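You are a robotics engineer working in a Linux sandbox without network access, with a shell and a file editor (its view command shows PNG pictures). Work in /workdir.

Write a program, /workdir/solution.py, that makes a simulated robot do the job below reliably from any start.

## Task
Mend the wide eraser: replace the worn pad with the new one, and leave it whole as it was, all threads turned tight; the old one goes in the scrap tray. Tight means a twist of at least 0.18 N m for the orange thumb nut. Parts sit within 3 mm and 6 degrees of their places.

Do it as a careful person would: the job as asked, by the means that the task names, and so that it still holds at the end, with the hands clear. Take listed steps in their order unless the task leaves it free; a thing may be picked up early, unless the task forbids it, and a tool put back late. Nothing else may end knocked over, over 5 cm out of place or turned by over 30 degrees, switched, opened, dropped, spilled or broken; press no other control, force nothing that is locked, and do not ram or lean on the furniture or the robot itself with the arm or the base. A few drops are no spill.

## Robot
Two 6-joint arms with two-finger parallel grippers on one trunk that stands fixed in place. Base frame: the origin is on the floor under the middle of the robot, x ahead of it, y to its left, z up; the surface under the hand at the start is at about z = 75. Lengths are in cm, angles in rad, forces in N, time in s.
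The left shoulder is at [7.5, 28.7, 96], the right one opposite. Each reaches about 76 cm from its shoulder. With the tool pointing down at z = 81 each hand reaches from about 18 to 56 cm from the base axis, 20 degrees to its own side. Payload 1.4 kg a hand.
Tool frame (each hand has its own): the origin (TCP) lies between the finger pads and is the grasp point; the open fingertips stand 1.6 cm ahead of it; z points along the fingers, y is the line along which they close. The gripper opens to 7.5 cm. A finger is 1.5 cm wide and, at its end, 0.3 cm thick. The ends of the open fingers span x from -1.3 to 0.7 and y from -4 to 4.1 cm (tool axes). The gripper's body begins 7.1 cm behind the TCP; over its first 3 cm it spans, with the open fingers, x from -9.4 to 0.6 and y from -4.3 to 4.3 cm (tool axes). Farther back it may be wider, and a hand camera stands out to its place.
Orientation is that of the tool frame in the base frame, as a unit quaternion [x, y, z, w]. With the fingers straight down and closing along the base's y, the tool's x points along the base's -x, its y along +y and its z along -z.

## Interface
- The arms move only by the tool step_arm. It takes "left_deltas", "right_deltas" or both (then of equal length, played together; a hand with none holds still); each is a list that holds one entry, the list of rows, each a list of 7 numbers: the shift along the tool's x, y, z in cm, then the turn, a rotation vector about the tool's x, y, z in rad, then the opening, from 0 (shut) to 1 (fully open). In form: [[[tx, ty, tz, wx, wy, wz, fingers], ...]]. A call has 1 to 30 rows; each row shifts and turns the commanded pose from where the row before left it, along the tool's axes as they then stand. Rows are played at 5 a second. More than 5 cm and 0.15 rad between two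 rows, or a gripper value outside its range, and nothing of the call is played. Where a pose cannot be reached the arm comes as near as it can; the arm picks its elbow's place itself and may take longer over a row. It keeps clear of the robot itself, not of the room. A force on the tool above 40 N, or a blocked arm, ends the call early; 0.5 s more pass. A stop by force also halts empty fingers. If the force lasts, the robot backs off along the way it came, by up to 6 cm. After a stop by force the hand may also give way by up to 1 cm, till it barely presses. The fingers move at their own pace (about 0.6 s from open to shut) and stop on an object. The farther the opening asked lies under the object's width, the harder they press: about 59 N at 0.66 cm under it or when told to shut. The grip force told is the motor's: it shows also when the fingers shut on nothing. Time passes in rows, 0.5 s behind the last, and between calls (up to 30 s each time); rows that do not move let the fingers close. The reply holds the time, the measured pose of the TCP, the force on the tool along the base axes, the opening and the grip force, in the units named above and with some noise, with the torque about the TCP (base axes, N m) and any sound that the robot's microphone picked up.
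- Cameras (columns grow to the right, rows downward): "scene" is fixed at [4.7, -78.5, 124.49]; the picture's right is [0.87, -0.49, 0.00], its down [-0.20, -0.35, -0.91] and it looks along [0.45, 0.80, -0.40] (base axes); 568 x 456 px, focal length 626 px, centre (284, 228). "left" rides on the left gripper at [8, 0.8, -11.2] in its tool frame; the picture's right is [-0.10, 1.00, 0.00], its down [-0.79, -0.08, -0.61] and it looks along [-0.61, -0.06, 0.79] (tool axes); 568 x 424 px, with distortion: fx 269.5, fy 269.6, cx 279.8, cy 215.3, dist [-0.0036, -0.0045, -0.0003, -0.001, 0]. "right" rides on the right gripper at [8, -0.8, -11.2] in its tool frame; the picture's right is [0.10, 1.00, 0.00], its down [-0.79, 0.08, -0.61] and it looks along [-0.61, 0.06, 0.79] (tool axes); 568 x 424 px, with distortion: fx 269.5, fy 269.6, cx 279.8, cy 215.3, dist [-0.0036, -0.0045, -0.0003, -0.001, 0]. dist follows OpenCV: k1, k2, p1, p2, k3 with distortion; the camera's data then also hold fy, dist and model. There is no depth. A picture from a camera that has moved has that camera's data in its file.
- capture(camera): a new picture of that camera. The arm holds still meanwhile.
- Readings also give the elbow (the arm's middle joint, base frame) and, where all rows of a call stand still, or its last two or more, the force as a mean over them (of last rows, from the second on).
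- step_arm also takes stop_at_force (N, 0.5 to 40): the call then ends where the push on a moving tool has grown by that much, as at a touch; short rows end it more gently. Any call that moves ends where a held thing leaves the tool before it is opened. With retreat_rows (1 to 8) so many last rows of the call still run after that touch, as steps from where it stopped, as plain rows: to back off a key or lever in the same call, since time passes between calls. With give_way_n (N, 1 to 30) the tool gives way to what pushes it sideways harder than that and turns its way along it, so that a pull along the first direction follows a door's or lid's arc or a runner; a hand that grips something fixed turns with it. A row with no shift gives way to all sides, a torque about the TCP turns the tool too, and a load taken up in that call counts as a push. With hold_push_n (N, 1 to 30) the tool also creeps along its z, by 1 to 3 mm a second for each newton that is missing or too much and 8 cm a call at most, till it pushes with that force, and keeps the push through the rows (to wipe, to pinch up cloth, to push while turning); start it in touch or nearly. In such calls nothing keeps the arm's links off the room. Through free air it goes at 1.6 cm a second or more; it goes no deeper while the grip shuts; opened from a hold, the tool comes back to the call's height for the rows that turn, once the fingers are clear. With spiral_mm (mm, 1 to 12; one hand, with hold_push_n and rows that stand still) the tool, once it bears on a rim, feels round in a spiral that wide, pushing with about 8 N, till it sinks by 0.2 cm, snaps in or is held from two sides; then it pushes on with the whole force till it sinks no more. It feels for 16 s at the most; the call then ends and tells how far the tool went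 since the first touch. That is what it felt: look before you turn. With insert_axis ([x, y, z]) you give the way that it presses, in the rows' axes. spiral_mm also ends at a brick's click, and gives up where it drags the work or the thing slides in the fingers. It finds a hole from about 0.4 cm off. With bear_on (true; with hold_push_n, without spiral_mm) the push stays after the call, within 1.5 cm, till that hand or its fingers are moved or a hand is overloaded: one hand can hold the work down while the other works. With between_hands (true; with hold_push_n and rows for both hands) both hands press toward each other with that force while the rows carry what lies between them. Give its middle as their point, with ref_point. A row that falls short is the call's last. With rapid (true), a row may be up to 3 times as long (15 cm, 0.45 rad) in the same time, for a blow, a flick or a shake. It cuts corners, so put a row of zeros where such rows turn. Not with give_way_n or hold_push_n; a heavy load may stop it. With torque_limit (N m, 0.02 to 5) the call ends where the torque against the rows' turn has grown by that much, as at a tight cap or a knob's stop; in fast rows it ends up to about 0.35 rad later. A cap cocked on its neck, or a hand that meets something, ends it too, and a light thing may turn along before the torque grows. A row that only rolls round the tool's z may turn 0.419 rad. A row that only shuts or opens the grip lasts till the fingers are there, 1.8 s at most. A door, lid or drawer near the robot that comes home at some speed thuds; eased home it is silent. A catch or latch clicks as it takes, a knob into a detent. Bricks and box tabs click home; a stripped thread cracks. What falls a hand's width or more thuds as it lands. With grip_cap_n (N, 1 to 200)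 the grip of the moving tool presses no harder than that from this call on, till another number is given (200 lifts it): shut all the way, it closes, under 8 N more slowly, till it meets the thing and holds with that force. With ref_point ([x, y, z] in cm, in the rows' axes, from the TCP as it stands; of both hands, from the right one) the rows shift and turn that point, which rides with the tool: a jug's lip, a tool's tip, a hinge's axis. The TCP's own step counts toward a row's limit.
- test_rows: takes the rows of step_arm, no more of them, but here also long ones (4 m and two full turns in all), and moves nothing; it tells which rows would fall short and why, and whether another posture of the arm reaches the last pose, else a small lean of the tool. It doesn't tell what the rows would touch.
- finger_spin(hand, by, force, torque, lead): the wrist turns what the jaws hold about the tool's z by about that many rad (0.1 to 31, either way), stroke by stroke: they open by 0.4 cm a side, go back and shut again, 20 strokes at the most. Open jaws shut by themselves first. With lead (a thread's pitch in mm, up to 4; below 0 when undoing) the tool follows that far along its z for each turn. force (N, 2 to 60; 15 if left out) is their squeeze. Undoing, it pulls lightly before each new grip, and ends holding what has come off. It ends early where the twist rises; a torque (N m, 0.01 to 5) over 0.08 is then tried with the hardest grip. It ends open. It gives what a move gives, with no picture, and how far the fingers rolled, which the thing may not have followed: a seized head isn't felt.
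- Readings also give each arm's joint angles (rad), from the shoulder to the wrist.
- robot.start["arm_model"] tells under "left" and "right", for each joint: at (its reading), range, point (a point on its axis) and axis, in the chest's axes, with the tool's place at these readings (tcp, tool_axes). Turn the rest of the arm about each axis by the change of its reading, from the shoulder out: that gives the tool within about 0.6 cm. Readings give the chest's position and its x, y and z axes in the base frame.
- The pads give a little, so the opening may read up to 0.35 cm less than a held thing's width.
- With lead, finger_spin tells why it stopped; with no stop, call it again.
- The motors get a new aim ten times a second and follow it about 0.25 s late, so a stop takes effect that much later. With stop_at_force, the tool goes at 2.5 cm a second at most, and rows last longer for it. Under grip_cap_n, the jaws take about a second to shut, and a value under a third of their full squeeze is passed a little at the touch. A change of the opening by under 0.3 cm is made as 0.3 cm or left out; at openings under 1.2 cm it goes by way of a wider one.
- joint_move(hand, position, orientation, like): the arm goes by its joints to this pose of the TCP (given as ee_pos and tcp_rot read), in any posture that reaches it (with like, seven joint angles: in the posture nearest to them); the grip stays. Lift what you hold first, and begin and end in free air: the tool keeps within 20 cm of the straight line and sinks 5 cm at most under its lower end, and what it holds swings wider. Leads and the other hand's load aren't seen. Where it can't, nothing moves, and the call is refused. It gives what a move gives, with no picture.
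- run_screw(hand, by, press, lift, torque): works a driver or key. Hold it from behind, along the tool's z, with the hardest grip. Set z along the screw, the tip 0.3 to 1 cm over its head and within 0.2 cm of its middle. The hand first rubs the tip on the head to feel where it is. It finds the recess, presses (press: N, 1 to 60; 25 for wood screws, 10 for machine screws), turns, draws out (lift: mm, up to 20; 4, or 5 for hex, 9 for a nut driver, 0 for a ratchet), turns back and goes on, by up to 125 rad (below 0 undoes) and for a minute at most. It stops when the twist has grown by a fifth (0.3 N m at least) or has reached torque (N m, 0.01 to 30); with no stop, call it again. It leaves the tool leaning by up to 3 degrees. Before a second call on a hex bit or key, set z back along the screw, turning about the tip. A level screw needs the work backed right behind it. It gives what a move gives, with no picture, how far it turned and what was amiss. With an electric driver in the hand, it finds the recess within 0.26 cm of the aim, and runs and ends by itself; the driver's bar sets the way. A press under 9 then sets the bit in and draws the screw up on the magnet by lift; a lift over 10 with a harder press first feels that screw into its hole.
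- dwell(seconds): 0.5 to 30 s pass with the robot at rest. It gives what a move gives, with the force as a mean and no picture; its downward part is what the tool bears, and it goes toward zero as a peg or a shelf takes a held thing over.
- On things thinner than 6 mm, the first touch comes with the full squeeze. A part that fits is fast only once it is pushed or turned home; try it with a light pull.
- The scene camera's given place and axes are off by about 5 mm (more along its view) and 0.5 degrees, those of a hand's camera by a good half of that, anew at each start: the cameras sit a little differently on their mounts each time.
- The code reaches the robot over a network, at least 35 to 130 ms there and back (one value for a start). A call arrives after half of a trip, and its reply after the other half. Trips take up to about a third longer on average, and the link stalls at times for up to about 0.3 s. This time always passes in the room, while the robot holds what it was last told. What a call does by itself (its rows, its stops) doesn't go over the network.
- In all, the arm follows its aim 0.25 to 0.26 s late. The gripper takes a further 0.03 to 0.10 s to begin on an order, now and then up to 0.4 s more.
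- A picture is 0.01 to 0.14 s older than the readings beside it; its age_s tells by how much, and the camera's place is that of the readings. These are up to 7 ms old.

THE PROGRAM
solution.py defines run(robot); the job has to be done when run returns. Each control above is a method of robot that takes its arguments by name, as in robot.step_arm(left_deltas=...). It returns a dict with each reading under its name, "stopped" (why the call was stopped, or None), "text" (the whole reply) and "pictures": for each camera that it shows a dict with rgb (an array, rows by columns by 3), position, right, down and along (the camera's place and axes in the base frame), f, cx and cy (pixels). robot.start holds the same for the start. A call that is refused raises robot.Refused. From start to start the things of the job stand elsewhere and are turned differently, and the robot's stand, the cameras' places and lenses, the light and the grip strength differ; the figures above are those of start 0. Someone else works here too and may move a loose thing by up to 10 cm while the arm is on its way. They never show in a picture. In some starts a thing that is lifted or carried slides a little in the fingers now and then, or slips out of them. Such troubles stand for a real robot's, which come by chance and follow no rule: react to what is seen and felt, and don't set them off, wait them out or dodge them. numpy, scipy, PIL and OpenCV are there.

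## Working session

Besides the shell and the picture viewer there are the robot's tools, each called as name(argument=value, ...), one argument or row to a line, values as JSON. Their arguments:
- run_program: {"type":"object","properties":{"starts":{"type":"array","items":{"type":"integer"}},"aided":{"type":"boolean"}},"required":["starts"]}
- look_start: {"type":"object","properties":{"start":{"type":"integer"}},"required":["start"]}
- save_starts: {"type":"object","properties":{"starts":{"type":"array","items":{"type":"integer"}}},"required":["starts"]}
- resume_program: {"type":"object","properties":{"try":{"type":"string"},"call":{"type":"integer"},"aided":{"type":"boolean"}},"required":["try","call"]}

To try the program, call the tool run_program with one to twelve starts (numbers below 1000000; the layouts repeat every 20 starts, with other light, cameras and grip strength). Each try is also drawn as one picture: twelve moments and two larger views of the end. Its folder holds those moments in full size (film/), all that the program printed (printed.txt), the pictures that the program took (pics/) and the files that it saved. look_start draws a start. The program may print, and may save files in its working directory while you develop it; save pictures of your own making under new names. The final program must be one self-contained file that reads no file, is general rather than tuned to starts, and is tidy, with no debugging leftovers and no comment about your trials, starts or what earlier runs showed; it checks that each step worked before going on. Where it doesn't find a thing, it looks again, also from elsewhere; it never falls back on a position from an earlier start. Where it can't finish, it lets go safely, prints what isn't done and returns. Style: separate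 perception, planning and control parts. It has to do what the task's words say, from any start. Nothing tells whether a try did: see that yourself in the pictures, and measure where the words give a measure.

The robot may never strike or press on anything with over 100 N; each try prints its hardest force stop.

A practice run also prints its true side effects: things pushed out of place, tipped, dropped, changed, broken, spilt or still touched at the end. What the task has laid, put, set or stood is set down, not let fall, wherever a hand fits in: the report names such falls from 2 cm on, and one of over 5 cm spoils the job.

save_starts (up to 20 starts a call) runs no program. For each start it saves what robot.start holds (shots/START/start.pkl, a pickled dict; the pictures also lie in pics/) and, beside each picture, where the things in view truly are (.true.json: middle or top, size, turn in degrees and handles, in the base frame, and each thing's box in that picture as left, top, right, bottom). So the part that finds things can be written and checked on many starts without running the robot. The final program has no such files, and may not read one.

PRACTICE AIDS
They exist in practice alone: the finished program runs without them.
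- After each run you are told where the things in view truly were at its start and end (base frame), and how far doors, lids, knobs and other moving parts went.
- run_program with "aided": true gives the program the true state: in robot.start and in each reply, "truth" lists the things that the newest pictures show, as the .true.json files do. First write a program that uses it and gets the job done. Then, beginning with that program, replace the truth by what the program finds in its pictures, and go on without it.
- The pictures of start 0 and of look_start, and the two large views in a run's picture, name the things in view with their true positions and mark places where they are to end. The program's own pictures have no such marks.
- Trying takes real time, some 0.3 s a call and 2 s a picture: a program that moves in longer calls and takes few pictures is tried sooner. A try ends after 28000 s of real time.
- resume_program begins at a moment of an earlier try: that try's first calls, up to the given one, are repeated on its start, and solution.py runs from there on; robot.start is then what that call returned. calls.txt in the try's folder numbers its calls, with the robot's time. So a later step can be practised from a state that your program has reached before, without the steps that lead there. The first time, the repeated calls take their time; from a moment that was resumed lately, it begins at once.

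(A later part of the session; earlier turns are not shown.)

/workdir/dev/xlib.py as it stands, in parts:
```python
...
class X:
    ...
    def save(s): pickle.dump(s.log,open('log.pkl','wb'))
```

View /workdir/runs/035_start153/film.png

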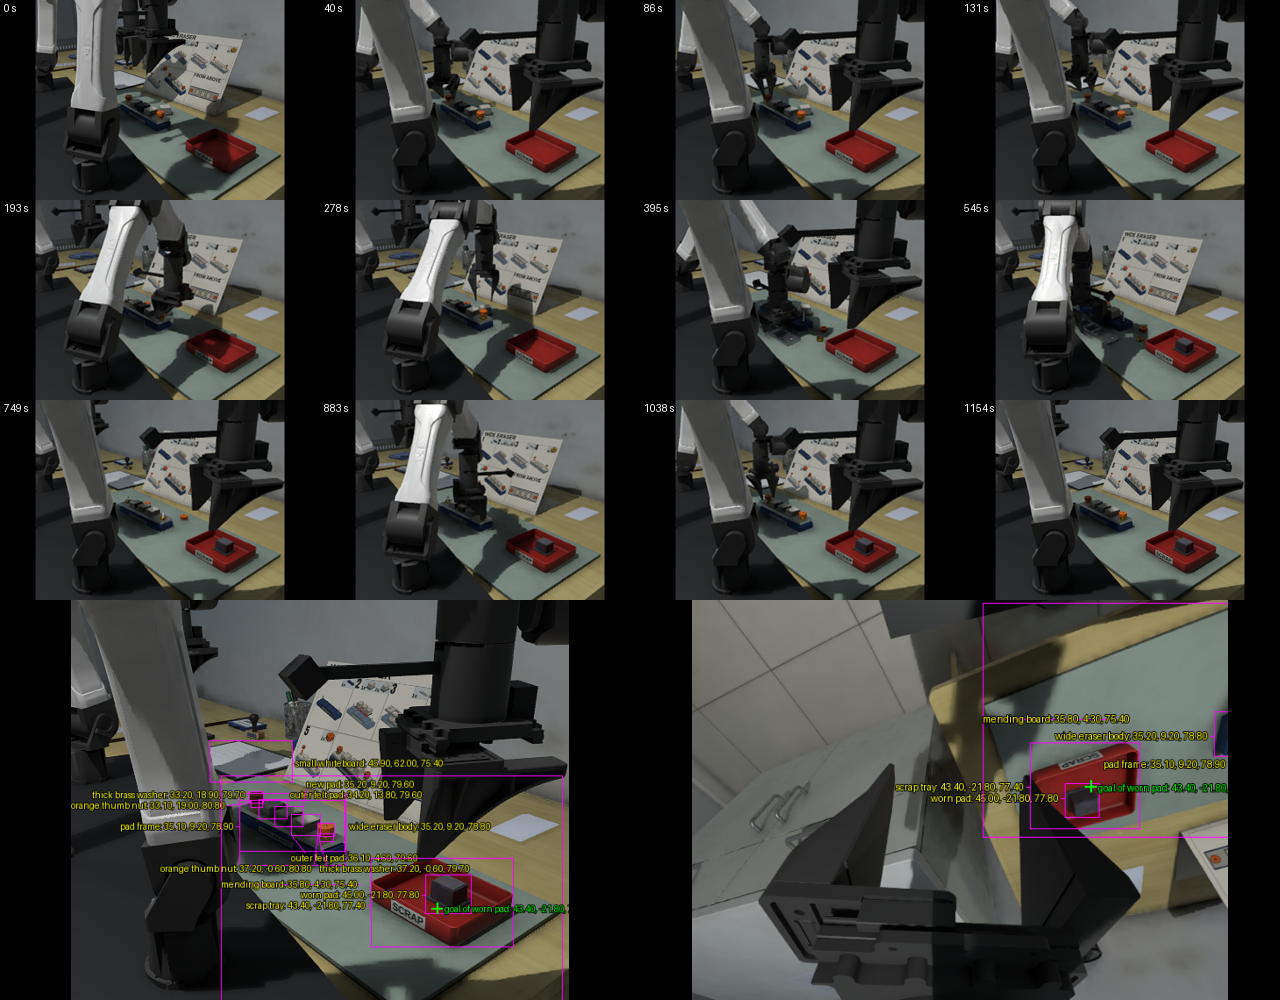

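View /workdir/runs/035_start155/film.png

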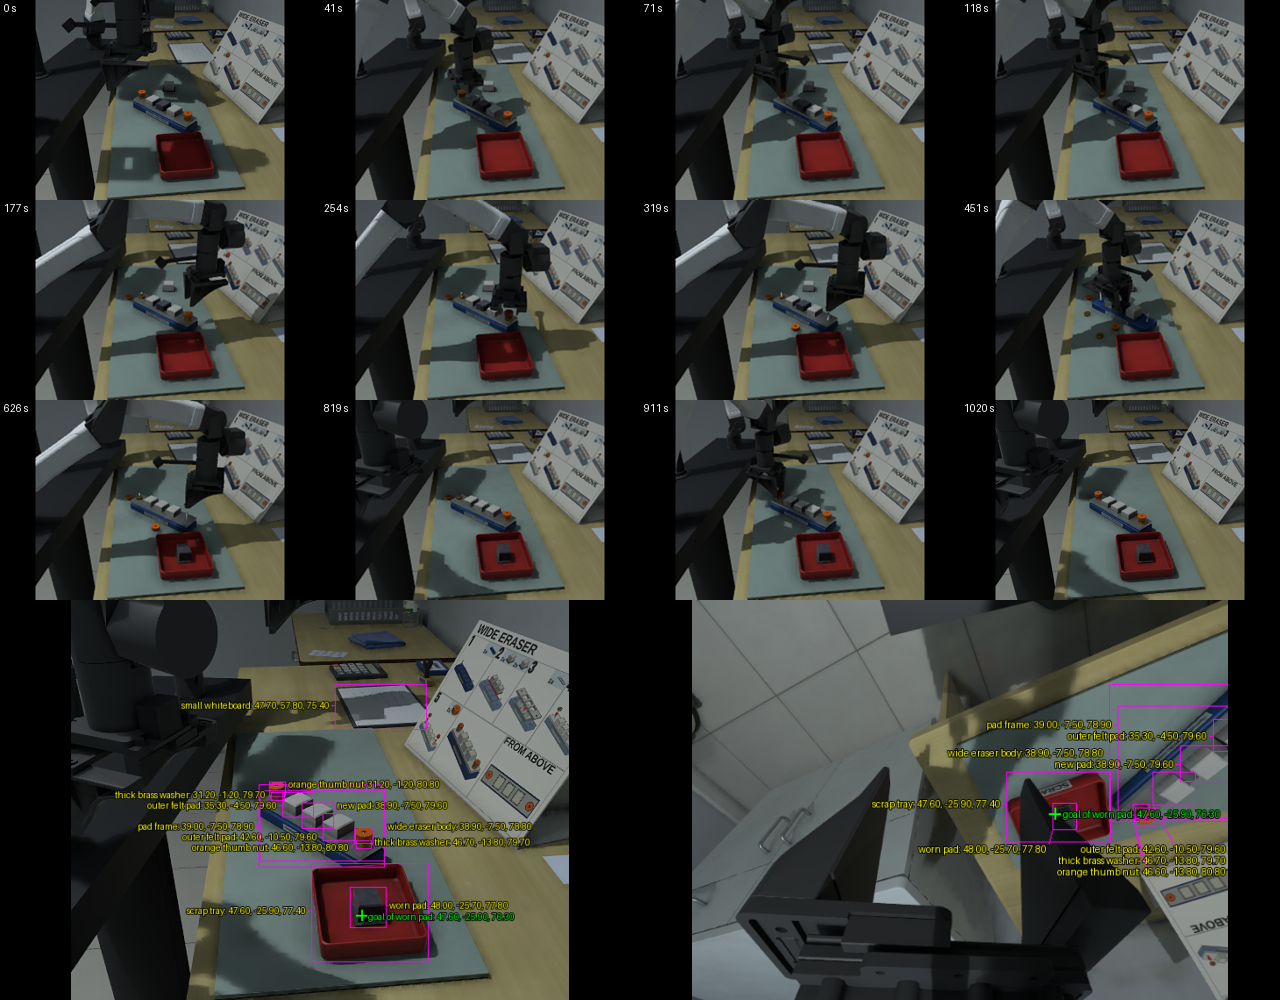

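View /workdir/runs/035_start161/film.png

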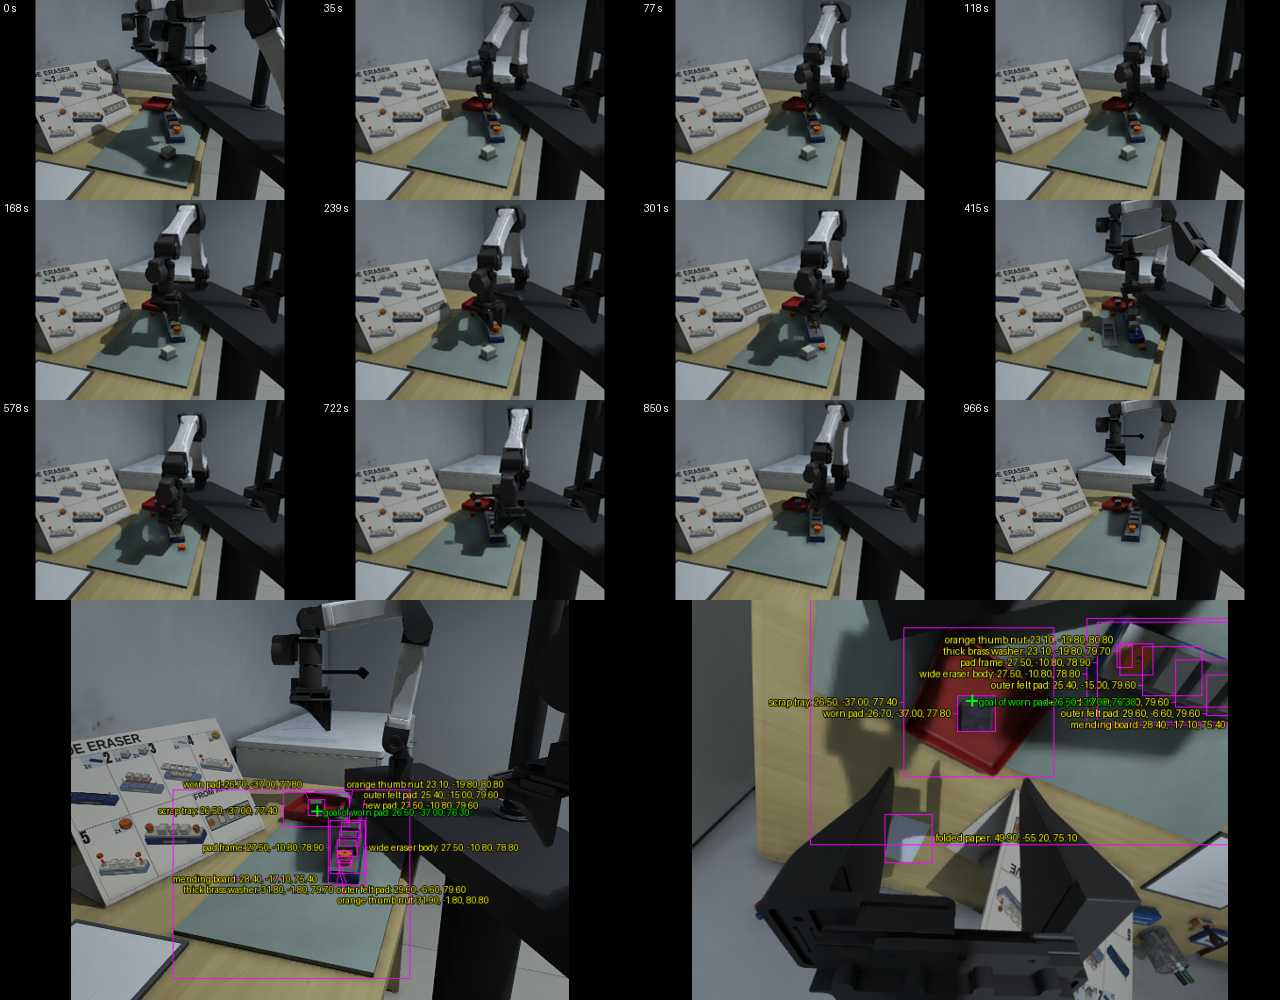

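run_program(
  starts=[162,163,164,165,166,167,168,169,170,171],
)

```text
start 162: the program ran to its end; ended at 990 s after 618 calls; force stops 0; side effects: none; picture: runs/036_start162/film.png
truly, at the start (base frame, cm): wide eraser body middle [51.2, 15.6, 78.8], turned -99.0 degrees; outer felt pad middle [52.0, 20.2, 79.6], turned -99.0 degrees; new pad middle [36.5, 15.2, 77.4], turned -64.0 degrees; outer felt pad middle [50.4, 10.9, 79.6], turned -99.0 degrees; pad frame middle [51.2, 15.6, 78.9], turned -99.0 degrees; thick brass washer middle [52.8, 25.4, 79.7], turned -99.0 degrees; thick brass washer middle [49.6, 5.7, 79.7], turned -99.0 degrees; orange thumb nut middle [52.8, 25.4, 80.8], turned -99.0 degrees; orange thumb nut middle [49.6, 5.7, 80.8], turned -99.0 degrees; worn pad middle [51.2, 15.6, 79.6], turned -99.0 degrees; scrap tray top [46.7, -10.7, 76.3], turned 59.0 degrees; scrap tray middle [46.7, -10.7, 77.4], turned 59.0 degrees; mending board middle [44.3, 7.1, 75.4], turned -87.0 degrees
truly, at the end (base frame, cm): wide eraser body middle [50.5, 15.5, 78.8], turned -101.0 degrees; outer felt pad middle [51.4, 20.2, 79.6], turned -101.0 degrees; new pad middle [50.5, 15.5, 79.6], turned -101.0 degrees; outer felt pad middle [49.6, 10.9, 79.6], turned -101.0 degrees; pad frame middle [50.5, 15.6, 78.9], turned -100.0 degrees; thick brass washer middle [52.3, 25.4, 79.7], turned -100.0 degrees; thick brass washer middle [48.7, 5.7, 79.7], turned -89.0 degrees; orange thumb nut middle [52.3, 25.4, 80.8], turned -25.0 degrees; orange thumb nut middle [48.7, 5.7, 80.8], turned 58.0 degrees; worn pad middle [46.8, -10.9, 77.8], turned -61.0 degrees; scrap tray top [46.7, -10.7, 76.3], turned 59.0 degrees;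 scrap tray middle [46.7, -10.7, 77.4], turned 59.0 degrees
The eraser is mended.

start 163: the program ran to its end; ended at 1031 s after 628 calls; force stops 0; side effects: none; picture: runs/036_start163/film.png
truly, at the start (base frame, cm): wide eraser body middle [40.1, 4.0, 78.8], turned -111.0 degrees; outer felt pad middle [41.7, 8.4, 79.6], turned -111.0 degrees; new pad middle [44.2, 28.7, 77.4], turned 165.0 degrees; outer felt pad middle [38.4, -0.4, 79.6], turned -111.0 degrees; pad frame middle [40.1, 4.0, 78.9], turned -111.0 degrees; thick brass washer middle [43.6, 13.3, 79.7], turned -111.0 degrees; thick brass washer middle [36.5, -5.3, 79.7], turned -111.0 degrees; orange thumb nut middle [43.6, 13.3, 80.8], turned -111.0 degrees; orange thumb nut middle [36.5, -5.3, 80.8], turned -111.0 degrees; worn pad middle [40.1, 4.0, 79.6], turned -111.0 degrees; scrap tray top [35.9, -17.6, 76.3], turned 160.0 degrees; scrap tray middle [35.9, -17.6, 77.4], turned 160.0 degrees; mending board middle [39.6, 1.1, 75.4], turned -103.0 degrees; eraser leaflet middle [71.5, 4.3, 88.3], turned -99.0 degrees
truly, at the end (base frame, cm): wide eraser body middle [39.8, 3.9, 78.8], turned -109.0 degrees; outer felt pad middle [41.3, 8.4, 79.6], turned -109.0 degrees; new pad middle [39.8, 3.9, 79.6], turned 71.0 degrees; outer felt pad middle [38.2, -0.5, 79.6], turned -109.0 degrees; pad frame middle [39.8, 4.0, 78.9], turned -109.0 degrees; thick brass washer middle [43.1, 13.4, 79.7], turned -115.0 degrees; thick brass washer middle [36.4, -5.5, 79.7], turned -106.0 degrees; orange thumb nut middle [43.1, 13.4, 80.8], turned -14.0 degrees; orange thumb nut middle [36.4, -5.5, 80.8], turned -42.0 degrees; worn pad middle [36.0, -17.4, 77.8],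 turned -140.0 degrees; scrap tray top [35.9, -17.6, 76.3], turned 160.0 degrees; scrap tray middle [35.9, -17.6, 77.4], turned 160.0 degrees
While trying to put on the frame: the frame slipped out of the fingers.
The eraser is mended.

start 164: the program ran to its end; ended at 962 s after 604 calls; force stops 0; side effects: none; picture: runs/036_start164/film.png
truly, at the start (base frame, cm): wide eraser body middle [40.4, 9.3, 78.8], turned -102.0 degrees; outer felt pad middle [41.4, 13.9, 79.6], turned -102.0 degrees; new pad middle [30.8, 14.9, 77.4], turned -17.0 degrees; outer felt pad middle [39.4, 4.7, 79.6], turned -102.0 degrees; pad frame middle [40.4, 9.3, 78.9], turned -102.0 degrees; thick brass washer middle [42.5, 19.1, 79.7], turned -102.0 degrees; thick brass washer middle [38.2, -0.5, 79.7], turned -102.0 degrees; orange thumb nut middle [42.5, 19.1, 80.8], turned -102.0 degrees; orange thumb nut middle [38.2, -0.5, 80.8], turned -102.0 degrees; worn pad middle [40.4, 9.3, 79.6], turned -102.0 degrees; scrap tray top [34.7, -22.8, 76.3], turned -97.0 degrees; mending board middle [35.3, 4.4, 75.4], turned -97.0 degrees; scrap tray middle [34.7, -22.8, 77.4], turned -97.0 degrees; eraser leaflet middle [69.5, 10.7, 88.3], turned -101.0 degrees
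truly, at the end (base frame, cm): wide eraser body middle [41.3, 8.3, 78.8], turned -111.0 degrees; outer felt pad middle [42.9, 12.8, 79.6], turned -111.0 degrees; new pad middle [41.2, 8.4, 79.6], turned -111.0 degrees; outer felt pad middle [39.6, 4.0, 79.6], turned -111.0 degrees; pad frame middle [41.2, 8.3, 78.9], turned -111.0 degrees; thick brass washer middle [44.8, 17.7, 79.7], turned -126.0 degrees; thick brass washer middle [37.7, -1.0, 79.7], turned -111.0 degrees; orange thumb nut middle [44.9, 17.7, 80.8], turned -39.0 degrees; orange thumb nut middle [37.7, -1.0, 80.8], turned -37.0 degrees; worn pad middle [35.4, -22.7, 77.8], turned -158.0 degrees; scrap tray top [34.7, -22.8, 76.3], turned -97.0 degrees; scrap tray middle [34.7, -22.8, 77.4], turned -97.0 degrees; mending board middle [35.3, 4.4, 75.4], turned -98.0 degrees
The eraser is mended.

start 165: the program ran to its end; ended at 1035 s after 598 calls; force stops 0; side effects: none; picture: runs/036_start165/film.png
truly, at the start (base frame, cm): wide eraser body middle [43.3, -7.0, 78.8], turned -93.0 degrees; outer felt pad middle [43.6, -2.3, 79.6], turned -93.0 degrees; new pad middle [30.3, -7.3, 77.4], turned -80.0 degrees; outer felt pad middle [43.1, -11.7, 79.6], turned -93.0 degrees; pad frame middle [43.3, -7.0, 78.9], turned -93.0 degrees; thick brass washer middle [43.8, 3.0, 79.7], turned -93.0 degrees; thick brass washer middle [42.8, -17.0, 79.7], turned -93.0 degrees; orange thumb nut middle [43.8, 3.0, 80.8], turned -93.0 degrees; orange thumb nut middle [42.8, -17.0, 80.8], turned -93.0 degrees; worn pad middle [43.3, -7.0, 79.6], turned -93.0 degrees; scrap tray top [33.6, -35.0, 76.3], turned -102.0 degrees; mending board middle [36.3, -8.0, 75.4], turned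 -102.0 degrees; scrap tray middle [33.6, -35.0, 77.4], turned -102.0 degrees; eraser leaflet middle [68.8, -4.3, 88.3], turned -108.0 degrees
truly, at the end (base frame, cm): wide eraser body middle [43.2, -7.6, 78.8], turned -100.0 degrees; outer felt pad middle [44.0, -2.9, 79.6], turned -100.0 degrees; new pad middle [43.3, -7.5, 79.6], turned -100.0 degrees; outer felt pad middle [42.4, -12.2, 79.6], turned -100.0 degrees; pad frame middle [43.2, -7.6, 78.9], turned -100.0 degrees; thick brass washer middle [44.9, 2.3, 79.7], turned -83.0 degrees; thick brass washer middle [41.5, -17.5, 79.7], turned -113.0 degrees; orange thumb nut middle [44.9, 2.3, 80.8], turned -56.0 degrees; orange thumb nut middle [41.6, -17.4, 80.8], turned -30.0 degrees; worn pad middle [34.0, -35.1, 77.8], turned 168.0 degrees; scrap tray top [33.6, -35.0, 76.3], turned -102.0 degrees; scrap tray middle [33.6, -35.0, 77.4], turned -102.0 degrees; mending board middle [36.2, -8.0, 75.4], turned -102.0 degrees
The eraser is mended.

start 166: the program ran to its end; ended at 976 s after 608 calls; force stops 0; side effects: none; picture: runs/036_start166/film.png
truly, at the start (base frame, cm): wide eraser body middle [41.4, 7.8, 78.8], turned -124.0 degrees; outer felt pad middle [44.1, 11.6, 79.6], turned -124.0 degrees; new pad middle [34.5, 34.3, 77.4], turned 144.0 degrees; outer felt pad middle [38.8, 3.9, 79.6], turned -124.0 degrees; pad frame middle [41.4, 7.8, 78.9], turned -124.0 degrees; thick brass washer middle [47.1, 16.0, 79.7], turned -124.0 degrees; thick brass washer middle [35.8, -0.5, 79.7], turned -124.0 degrees; orange thumb nut middle [47.1, 16.0, 80.8], turned -124.0 degrees; orange thumb nut middle [35.8, -0.5, 80.8], turned -124.0 degrees; worn pad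 middle [41.4, 7.8, 79.6], turned -124.0 degrees; scrap tray top [46.0, -13.9, 76.3], turned -83.0 degrees; mending board middle [39.8, 12.5, 75.4], turned -83.0 degrees; scrap tray middle [46.0, -13.9, 77.4], turned -83.0 degrees
truly, at the end (base frame, cm): wide eraser body middle [41.7, 7.3, 78.8], turned -126.0 degrees; outer felt pad middle [44.5, 11.1, 79.6], turned -126.0 degrees; new pad middle [41.7, 7.3, 79.6], turned 54.0 degrees; outer felt pad middle [39.0, 3.5, 79.6], turned -126.0 degrees; pad frame middle [41.7, 7.3, 78.9], turned -126.0 degrees; thick brass washer middle [47.5, 15.4, 79.7], turned -96.0 degrees; thick brass washer middle [35.9, -0.8, 79.7], turned -110.0 degrees; orange thumb nut middle [47.6, 15.4, 80.8], turned -21.0 degrees; orange thumb nut middle [35.9, -0.8, 80.8], turned -75.0 degrees; worn pad middle [46.6, -13.7, 77.8], turned -143.0 degrees; scrap tray top [46.0, -13.9, 76.3], turned -83.0 degrees; mending board middle [39.8, 12.5, 75.4], turned -83.0 degrees; scrap tray middle [46.0, -13.9, 77.4], turned -83.0 degrees
The eraser is mended.

start 167: the program ran to its end; ended at 967 s after 604 calls; force stops 0; side effects: none; picture: runs/036_start167/film.png
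truly, at the start (base frame, cm): wide eraser body middle [26.0, 14.4, 78.8], turned -109.0 degrees; outer felt pad middle [27.5, 18.8, 79.6], turned -109.0 degrees; new pad middle [21.4, 37.1, 77.4], turned 1.0 degrees; outer felt pad middle [24.5, 10.0, 79.6], turned -109.0 degrees; pad frame middle [26.0, 14.4, 78.9], turned -109.0 degrees; thick brass washer middle [29.2, 23.9, 79.7], turned -109.0 degrees; orange thumb nut middle [29.2, 23.9, 80.8], turned -109.0 degrees; orange thumb nut middle [22.8, 4.9, 80.8], turned -109.0 degrees; worn pad middle [26.0, 14.4, 79.6], turned -109.0 degrees; scrap tray top [40.6, -9.5, 76.3], turned -77.0 degrees; mending board middle [31.4, 16.1, 75.4], turned -77.0 degrees; scrap tray middle [40.6, -9.5, 77.4], turned -77.0 degrees; eraser leaflet middle [60.2, 31.1, 88.3], turned -87.0 degrees
truly, at the end (base frame, cm): wide eraser body middle [25.7, 14.8, 78.8], turned -108.0 degrees; outer felt pad middle [27.2, 19.3, 79.6], turned -108.0 degrees; new pad middle [25.8, 14.8, 79.6], turned -108.0 degrees; outer felt pad middle [24.2, 10.3, 79.6], turned -108.0 degrees; pad frame middle [25.7, 14.9, 78.9], turned -108.0 degrees; thick brass washer middle [28.8, 24.3, 79.7], turned -106.0 degrees; thick brass washer middle [22.6, 5.3, 79.7], turned -108.0 degrees; orange thumb nut middle [28.8, 24.3, 80.8], turned 30.0 degrees; orange thumb nut middle [22.6, 5.3, 80.8], turned -34.0 degrees; worn pad middle [40.8, -9.2, 77.8], turned -136.0 degrees; scrap tray top [40.6, -9.5, 76.3], turned -77.0 degrees; mending board middle [31.4, 16.1, 75.4], turned -77.0 degrees; eraser leaflet middle [60.2, 31.1, 88.3], turned -87.0 degrees; scrap tray middle [40.6, -9.5, 77.4], turned -77.0 degrees; small whiteboard middle [37.9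, 73.1, 75.4], turned -74.0 degrees
The eraser is mended.

start 168: the program ran to its end; ended at 1148 s after 687 calls; force stops 0; side effects: none; picture: runs/036_start168/film.png
truly, at the start (base frame, cm): wide eraser body middle [48.6, -7.8, 78.8], turned -77.0 degrees; outer felt pad middle [47.5, -3.2, 79.6], turned -77.0 degrees; new pad middle [36.4, 21.0, 77.4], turned -156.0 degrees; outer felt pad middle [49.7, -12.4, 79.6], turned -77.0 degrees; pad frame middle [48.6, -7.8, 78.9], turned -77.0 degrees; thick brass washer middle [46.3, 2.0, 79.7], turned -77.0 degrees; thick brass washer middle [50.9, -17.5, 79.7], turned -77.0 degrees; orange thumb nut middle [46.3, 2.0, 80.8], turned -77.0 degrees; orange thumb nut middle [50.9, -17.5, 80.8], turned -77.0 degrees; worn pad middle [48.6, -7.8, 79.6], turned -77.0 degrees; scrap tray top [44.0, -34.0, 76.3], turned -90.0 degrees; mending board middle [41.0, -6.9, 75.4], turned -90.0 degrees; scrap tray middle [44.0, -34.0, 77.4], turned -90.0 degrees
truly, at the end (base frame, cm): wide eraser body middle [48.9, -7.3, 78.8], turned -79.0 degrees; outer felt pad middle [48.0, -2.7, 79.6], turned -79.0 degrees; new pad middle [48.9, -7.3, 79.6], turned 101.0 degrees; outer felt pad middle [49.8, -11.9, 79.6], turned -79.0 degrees; pad frame middle [48.9, -7.4, 78.9], turned -79.0 degrees; thick brass washer middle [47.0, 2.4, 79.7], turned -19.0 degrees; thick brass washer middle [50.9, -17.2, 79.7], turned -95.0 degrees; orange thumb nut middle [47.0, 2.5, 80.8], turned -16.0 degrees; orange thumb nut middle [50.8, -17.2, 80.8], turned -16.0 degrees; worn pad middle [44.5, -33.9, 77.8], turned 180.0 degrees; scrap tray top [43.9, -33.9, 76.3], turned -90.0 degrees; scrap tray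 middle [43.9, -33.9, 77.4], turned -90.0 degrees; mending board middle [41.0, -6.9, 75.4], turned -90.0 degrees
The eraser is mended.

start 169: the program ran to its end; ended at 1156 s after 738 calls; force stops 0; side effects: none; picture: runs/036_start169/film.png
truly, at the start (base frame, cm): wide eraser body middle [47.2, -6.1, 78.8], turned -128.0 degrees; outer felt pad middle [50.1, -2.4, 79.6], turned -128.0 degrees; new pad middle [61.8, 19.7, 77.4], turned -87.0 degrees; outer felt pad middle [44.3, -9.8, 79.6], turned -128.0 degrees; pad frame middle [47.2, -6.1, 78.9], turned -128.0 degrees; thick brass washer middle [53.4, 1.8, 79.7], turned -128.0 degrees; thick brass washer middle [41.1, -14.0, 79.7], turned -128.0 degrees; orange thumb nut middle [53.4, 1.8, 80.8], turned -128.0 degrees; orange thumb nut middle [41.1, -14.0, 80.8], turned -128.0 degrees; worn pad middle [47.2, -6.1, 79.6], turned -128.0 degrees; scrap tray top [45.7, -34.3, 76.3], turned -98.0 degrees; scrap tray middle [45.7, -34.3, 77.4], turned -98.0 degrees; mending board middle [46.7, -7.2, 75.4], turned -98.0 degrees
truly, at the end (base frame, cm): wide eraser body middle [46.6, -6.3, 78.8], turned -125.0 degrees; outer felt pad middle [49.3, -2.4, 79.6], turned -125.0 degrees; new pad middle [46.6, -6.3, 79.6], turned -125.0 degrees; outer felt pad middle [43.9, -10.1, 79.6], turned -125.0 degrees; pad frame middle [46.5, -6.3, 78.9], turned -125.0 degrees; thick brass washer middle [52.3, 2.0, 79.7], turned -125.0 degrees; thick brass washer middle [40.9, -14.5, 79.7], turned -110.0 degrees; orange thumb nut middle [52.3, 2.0, 80.8], turned -70.0 degrees; orange thumb nut middle [40.9, -14.5, 80.8], turned -38.0 degrees; worn pad middle [46.3, -34.4, 77.8],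 turned 172.0 degrees; scrap tray top [45.7, -34.3, 76.3], turned -98.0 degrees; scrap tray middle [45.7, -34.3, 77.4], turned -98.0 degrees
The eraser is mended.

start 170: the program ran to its end; ended at 1007 s after 686 calls; force stops 0; side effects: none; picture: runs/036_start170/film.png
truly, at the start (base frame, cm): wide eraser body middle [44.7, 8.5, 78.8], turned -54.0 degrees; outer felt pad middle [41.9, 12.3, 79.6], turned -54.0 degrees; new pad middle [35.7, 39.3, 77.4], turned -103.0 degrees; outer felt pad middle [47.5, 4.7, 79.6], turned -54.0 degrees; pad frame middle [44.7, 8.5, 78.9], turned -54.0 degrees; thick brass washer middle [38.7, 16.6, 79.7], turned -54.0 degrees; thick brass washer middle [50.6, 0.5, 79.7], turned -54.0 degrees; orange thumb nut middle [38.7, 16.6, 80.8], turned -54.0 degrees; orange thumb nut middle [50.6, 0.5, 80.8], turned -54.0 degrees; worn pad middle [44.7, 8.5, 79.6], turned -54.0 degrees; scrap tray top [46.1, -15.1, 76.3], turned -85.0 degrees; mending board middle [40.7, 11.6, 75.4], turned -85.0 degrees; scrap tray middle [46.1, -15.1, 77.4], turned -85.0 degrees; eraser leaflet middle [68.0, 23.3, 88.3], turned -85.0 degrees
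truly, at the end (base frame, cm): wide eraser body middle [44.3, 8.6, 78.8], turned -50.0 degrees; outer felt pad middle [41.2, 12.2, 79.6], turned -50.0 degrees; new pad middle [44.3, 8.6, 79.6], turned 130.0 degrees; outer felt pad middle [47.3, 5.0, 79.6], turned -50.0 degrees; pad frame middle [44.2, 8.6, 78.9], turned -50.0 degrees; thick brass washer middle [37.9, 16.3, 79.7], turned -65.0 degrees; thick brass washer middle [50.7, 1.0, 79.7], turned -66.0 degrees; orange thumb nut middle [37.8, 16.3, 80.8], turned 3.0 degrees; orange thumb nut middle [50.7, 1.0, 80.8], turned 18.0 degrees; worn pad middle [46.7, -15.4, 77.8], turned -55.0 degrees; scrap tray top [46.3, -15.4, 76.3], turned -85.0 degrees; mending board middle [40.7, 11.6, 75.4], turned -85.0 degrees; scrap tray middle [46.3, -15.4, 77.4], turned -85.0 degrees
The eraser is mended.

start 171: the program ran to its end; ended at 1113 s after 738 calls; force stops 0; side effects: none; picture: runs/036_start171/film.png
truly, at the start (base frame, cm): wide eraser body middle [51.5, -15.9, 78.8], turned -95.0 degrees; outer felt pad middle [51.9, -11.3, 79.6], turned -95.0 degrees; new pad middle [43.8, 4.0, 77.4], turned -54.0 degrees; outer felt pad middle [51.0, -20.6, 79.6], turned -95.0 degrees; pad frame middle [51.5, -15.9, 78.9], turned -95.0 degrees; thick brass washer middle [52.4, -6.0, 79.7], turned -95.0 degrees; thick brass washer middle [50.5, -25.9, 79.7], turned -95.0 degrees; orange thumb nut middle [52.4, -6.0, 80.8], turned -95.0 degrees; orange thumb nut middle [50.5, -25.9, 80.8], turned -95.0 degrees; worn pad middle [51.5, -15.9, 79.6], turned -95.0 degrees; scrap tray top [40.6, -41.5, 76.3], turned -104.0 degrees; scrap tray middle [40.6, -41.5, 77.4], turned -104.0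 degrees; mending board middle [44.0, -14.5, 75.4], turned -104.0 degrees
truly, at the end (base frame, cm): wide eraser body middle [51.3, -16.2, 78.8], turned -93.0 degrees; outer felt pad middle [51.6, -11.5, 79.6], turned -93.0 degrees; new pad middle [51.3, -16.2, 79.6], turned -93.0 degrees; outer felt pad middle [51.1, -20.9, 79.6], turned -93.0 degrees; pad frame middle [51.3, -16.3, 78.9], turned -93.0 degrees; thick brass washer middle [51.9, -6.3, 79.7], turned -63.0 degrees; orange thumb nut middle [51.9, -6.3, 80.8], turned -11.0 degrees; worn pad middle [40.9, -41.7, 77.8], turned 166.0 degrees; scrap tray top [40.6, -41.5, 76.3], turned -104.0 degrees; scrap tray middle [40.6, -41.5, 77.4], turned -104.0 degrees; mending board middle [44.0, -14.5, 75.4], turned -104.0 degrees
The eraser is mended.
```

```bash
cd /workdir; md5sum solution.py runs/036_start171/solution.py runs/035_start152/solution.py; ls runs/036_start171/pics/*.png | tail -4
cd dev; ./py - <<'EOF'
import glob
from PIL import Image
fs=sorted(glob.glob('/workdir/runs/036_start171/pics/*.png'))[-4:]
ims=[Image.open(f).convert('RGB') for f in fs]
W=Image.new('RGB',(568*2,456*2))
for k,i in enumerate(ims): W.paste(i,(568*(k%2),456*(k//2)))
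W.save('/workdir/v/end171.png')
EOF
cd ..; grep -n -i -E "open\(|truth|pickle|debug|start [0-9]|todo|import " solution.py; head -24 solution.py
```

```text
e57041bbc9fcec2870568f69186ec89c  solution.py
e57041bbc9fcec2870568f69186ec89c  runs/036_start171/solution.py
e57041bbc9fcec2870568f69186ec89c  runs/035_start152/solution.py
runs/036_start171/pics/782_right.png
runs/036_start171/pics/784_right.png
runs/036_start171/pics/789_right.png
runs/036_start171/pics/792_right.png
7:import copy
8:import functools
9:import itertools
10:import re
11:from dataclasses import dataclass
13:import cv2
14:import numpy as np
15:from scipy.optimize import linprog
16:from scipy.spatial import ConvexHull
17:from scipy.spatial.transform import Rotation
"""Mends the wide eraser.

The thumb nuts, washers and frame come off and are laid on the board, the worn pad goes into the
scrap tray, the new pad takes its place, and the eraser is built up again with both nuts tight.
Things and hands are located by fitting the parts' outlines to the cameras' pictures.
"""
import copy
import functools
import itertools
import re
from dataclasses import dataclass

import cv2
import numpy as np
from scipy.optimize import linprog
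from scipy.spatial import ConvexHull
from scipy.spatial.transform import Rotation

# ======================================================================================
# Geometry: poses are 4 x 4 matrices, lengths are in cm and angles in rad
# ======================================================================================

X, Y, Z = np.eye(3)
inv = np.linalg.inv
```

View /workdir/v/end171.png

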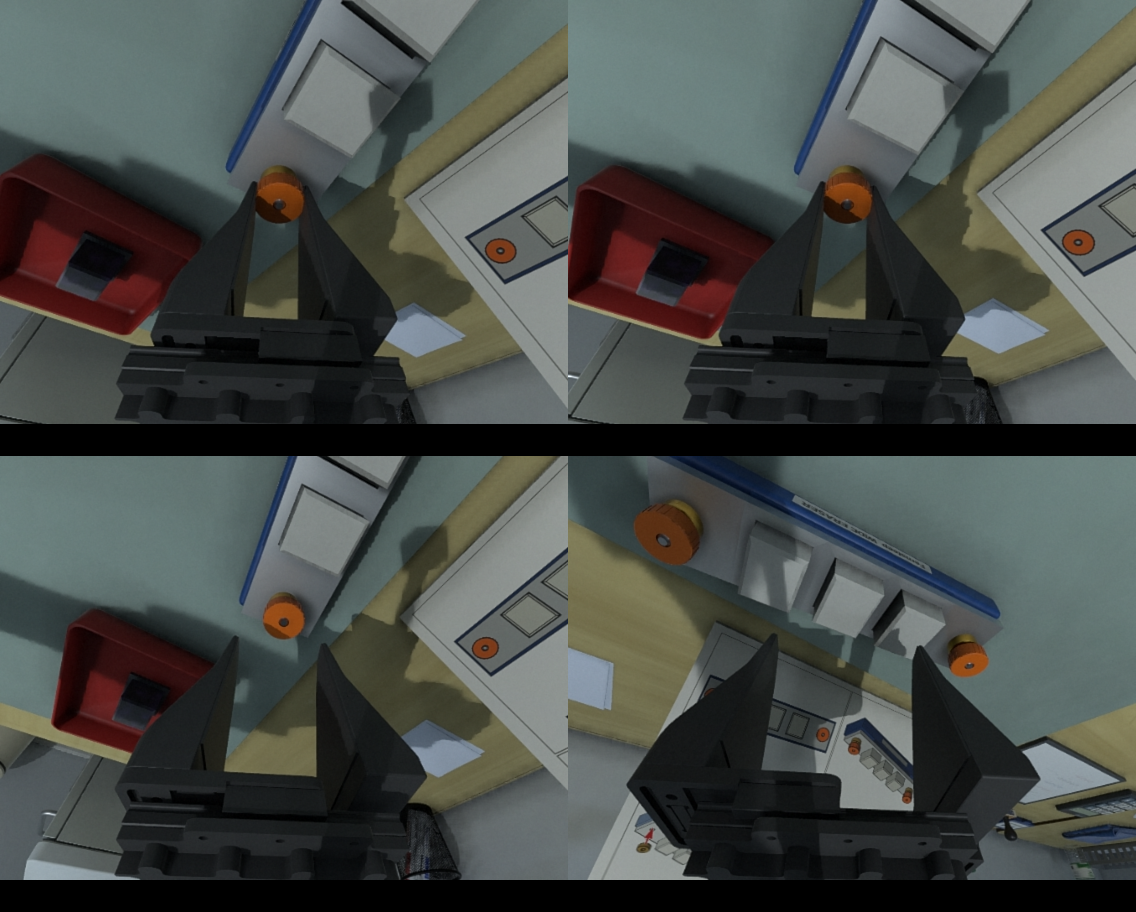

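View /workdir/runs/036_start163/film.png

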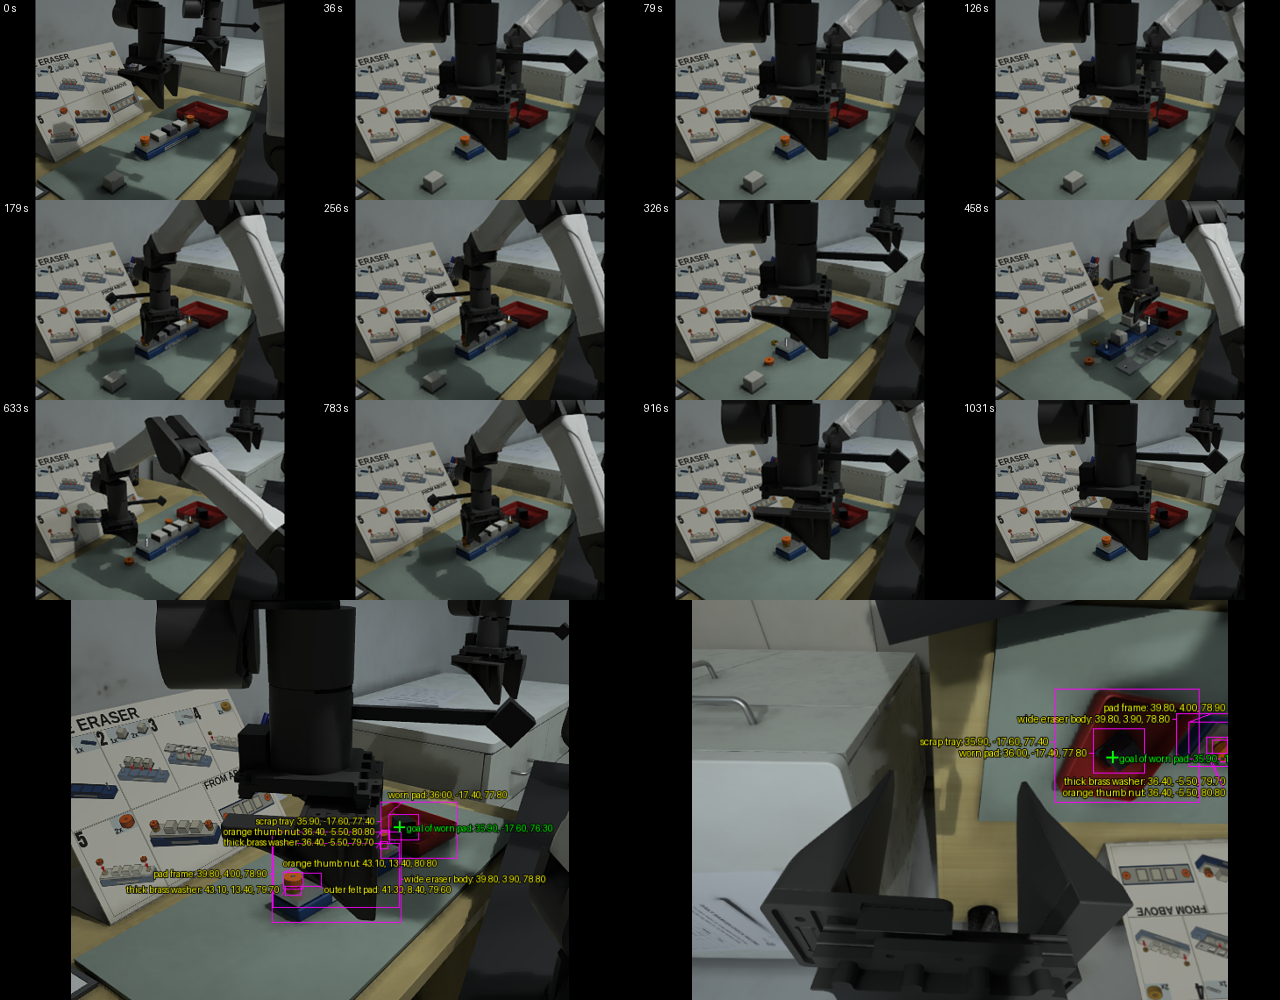

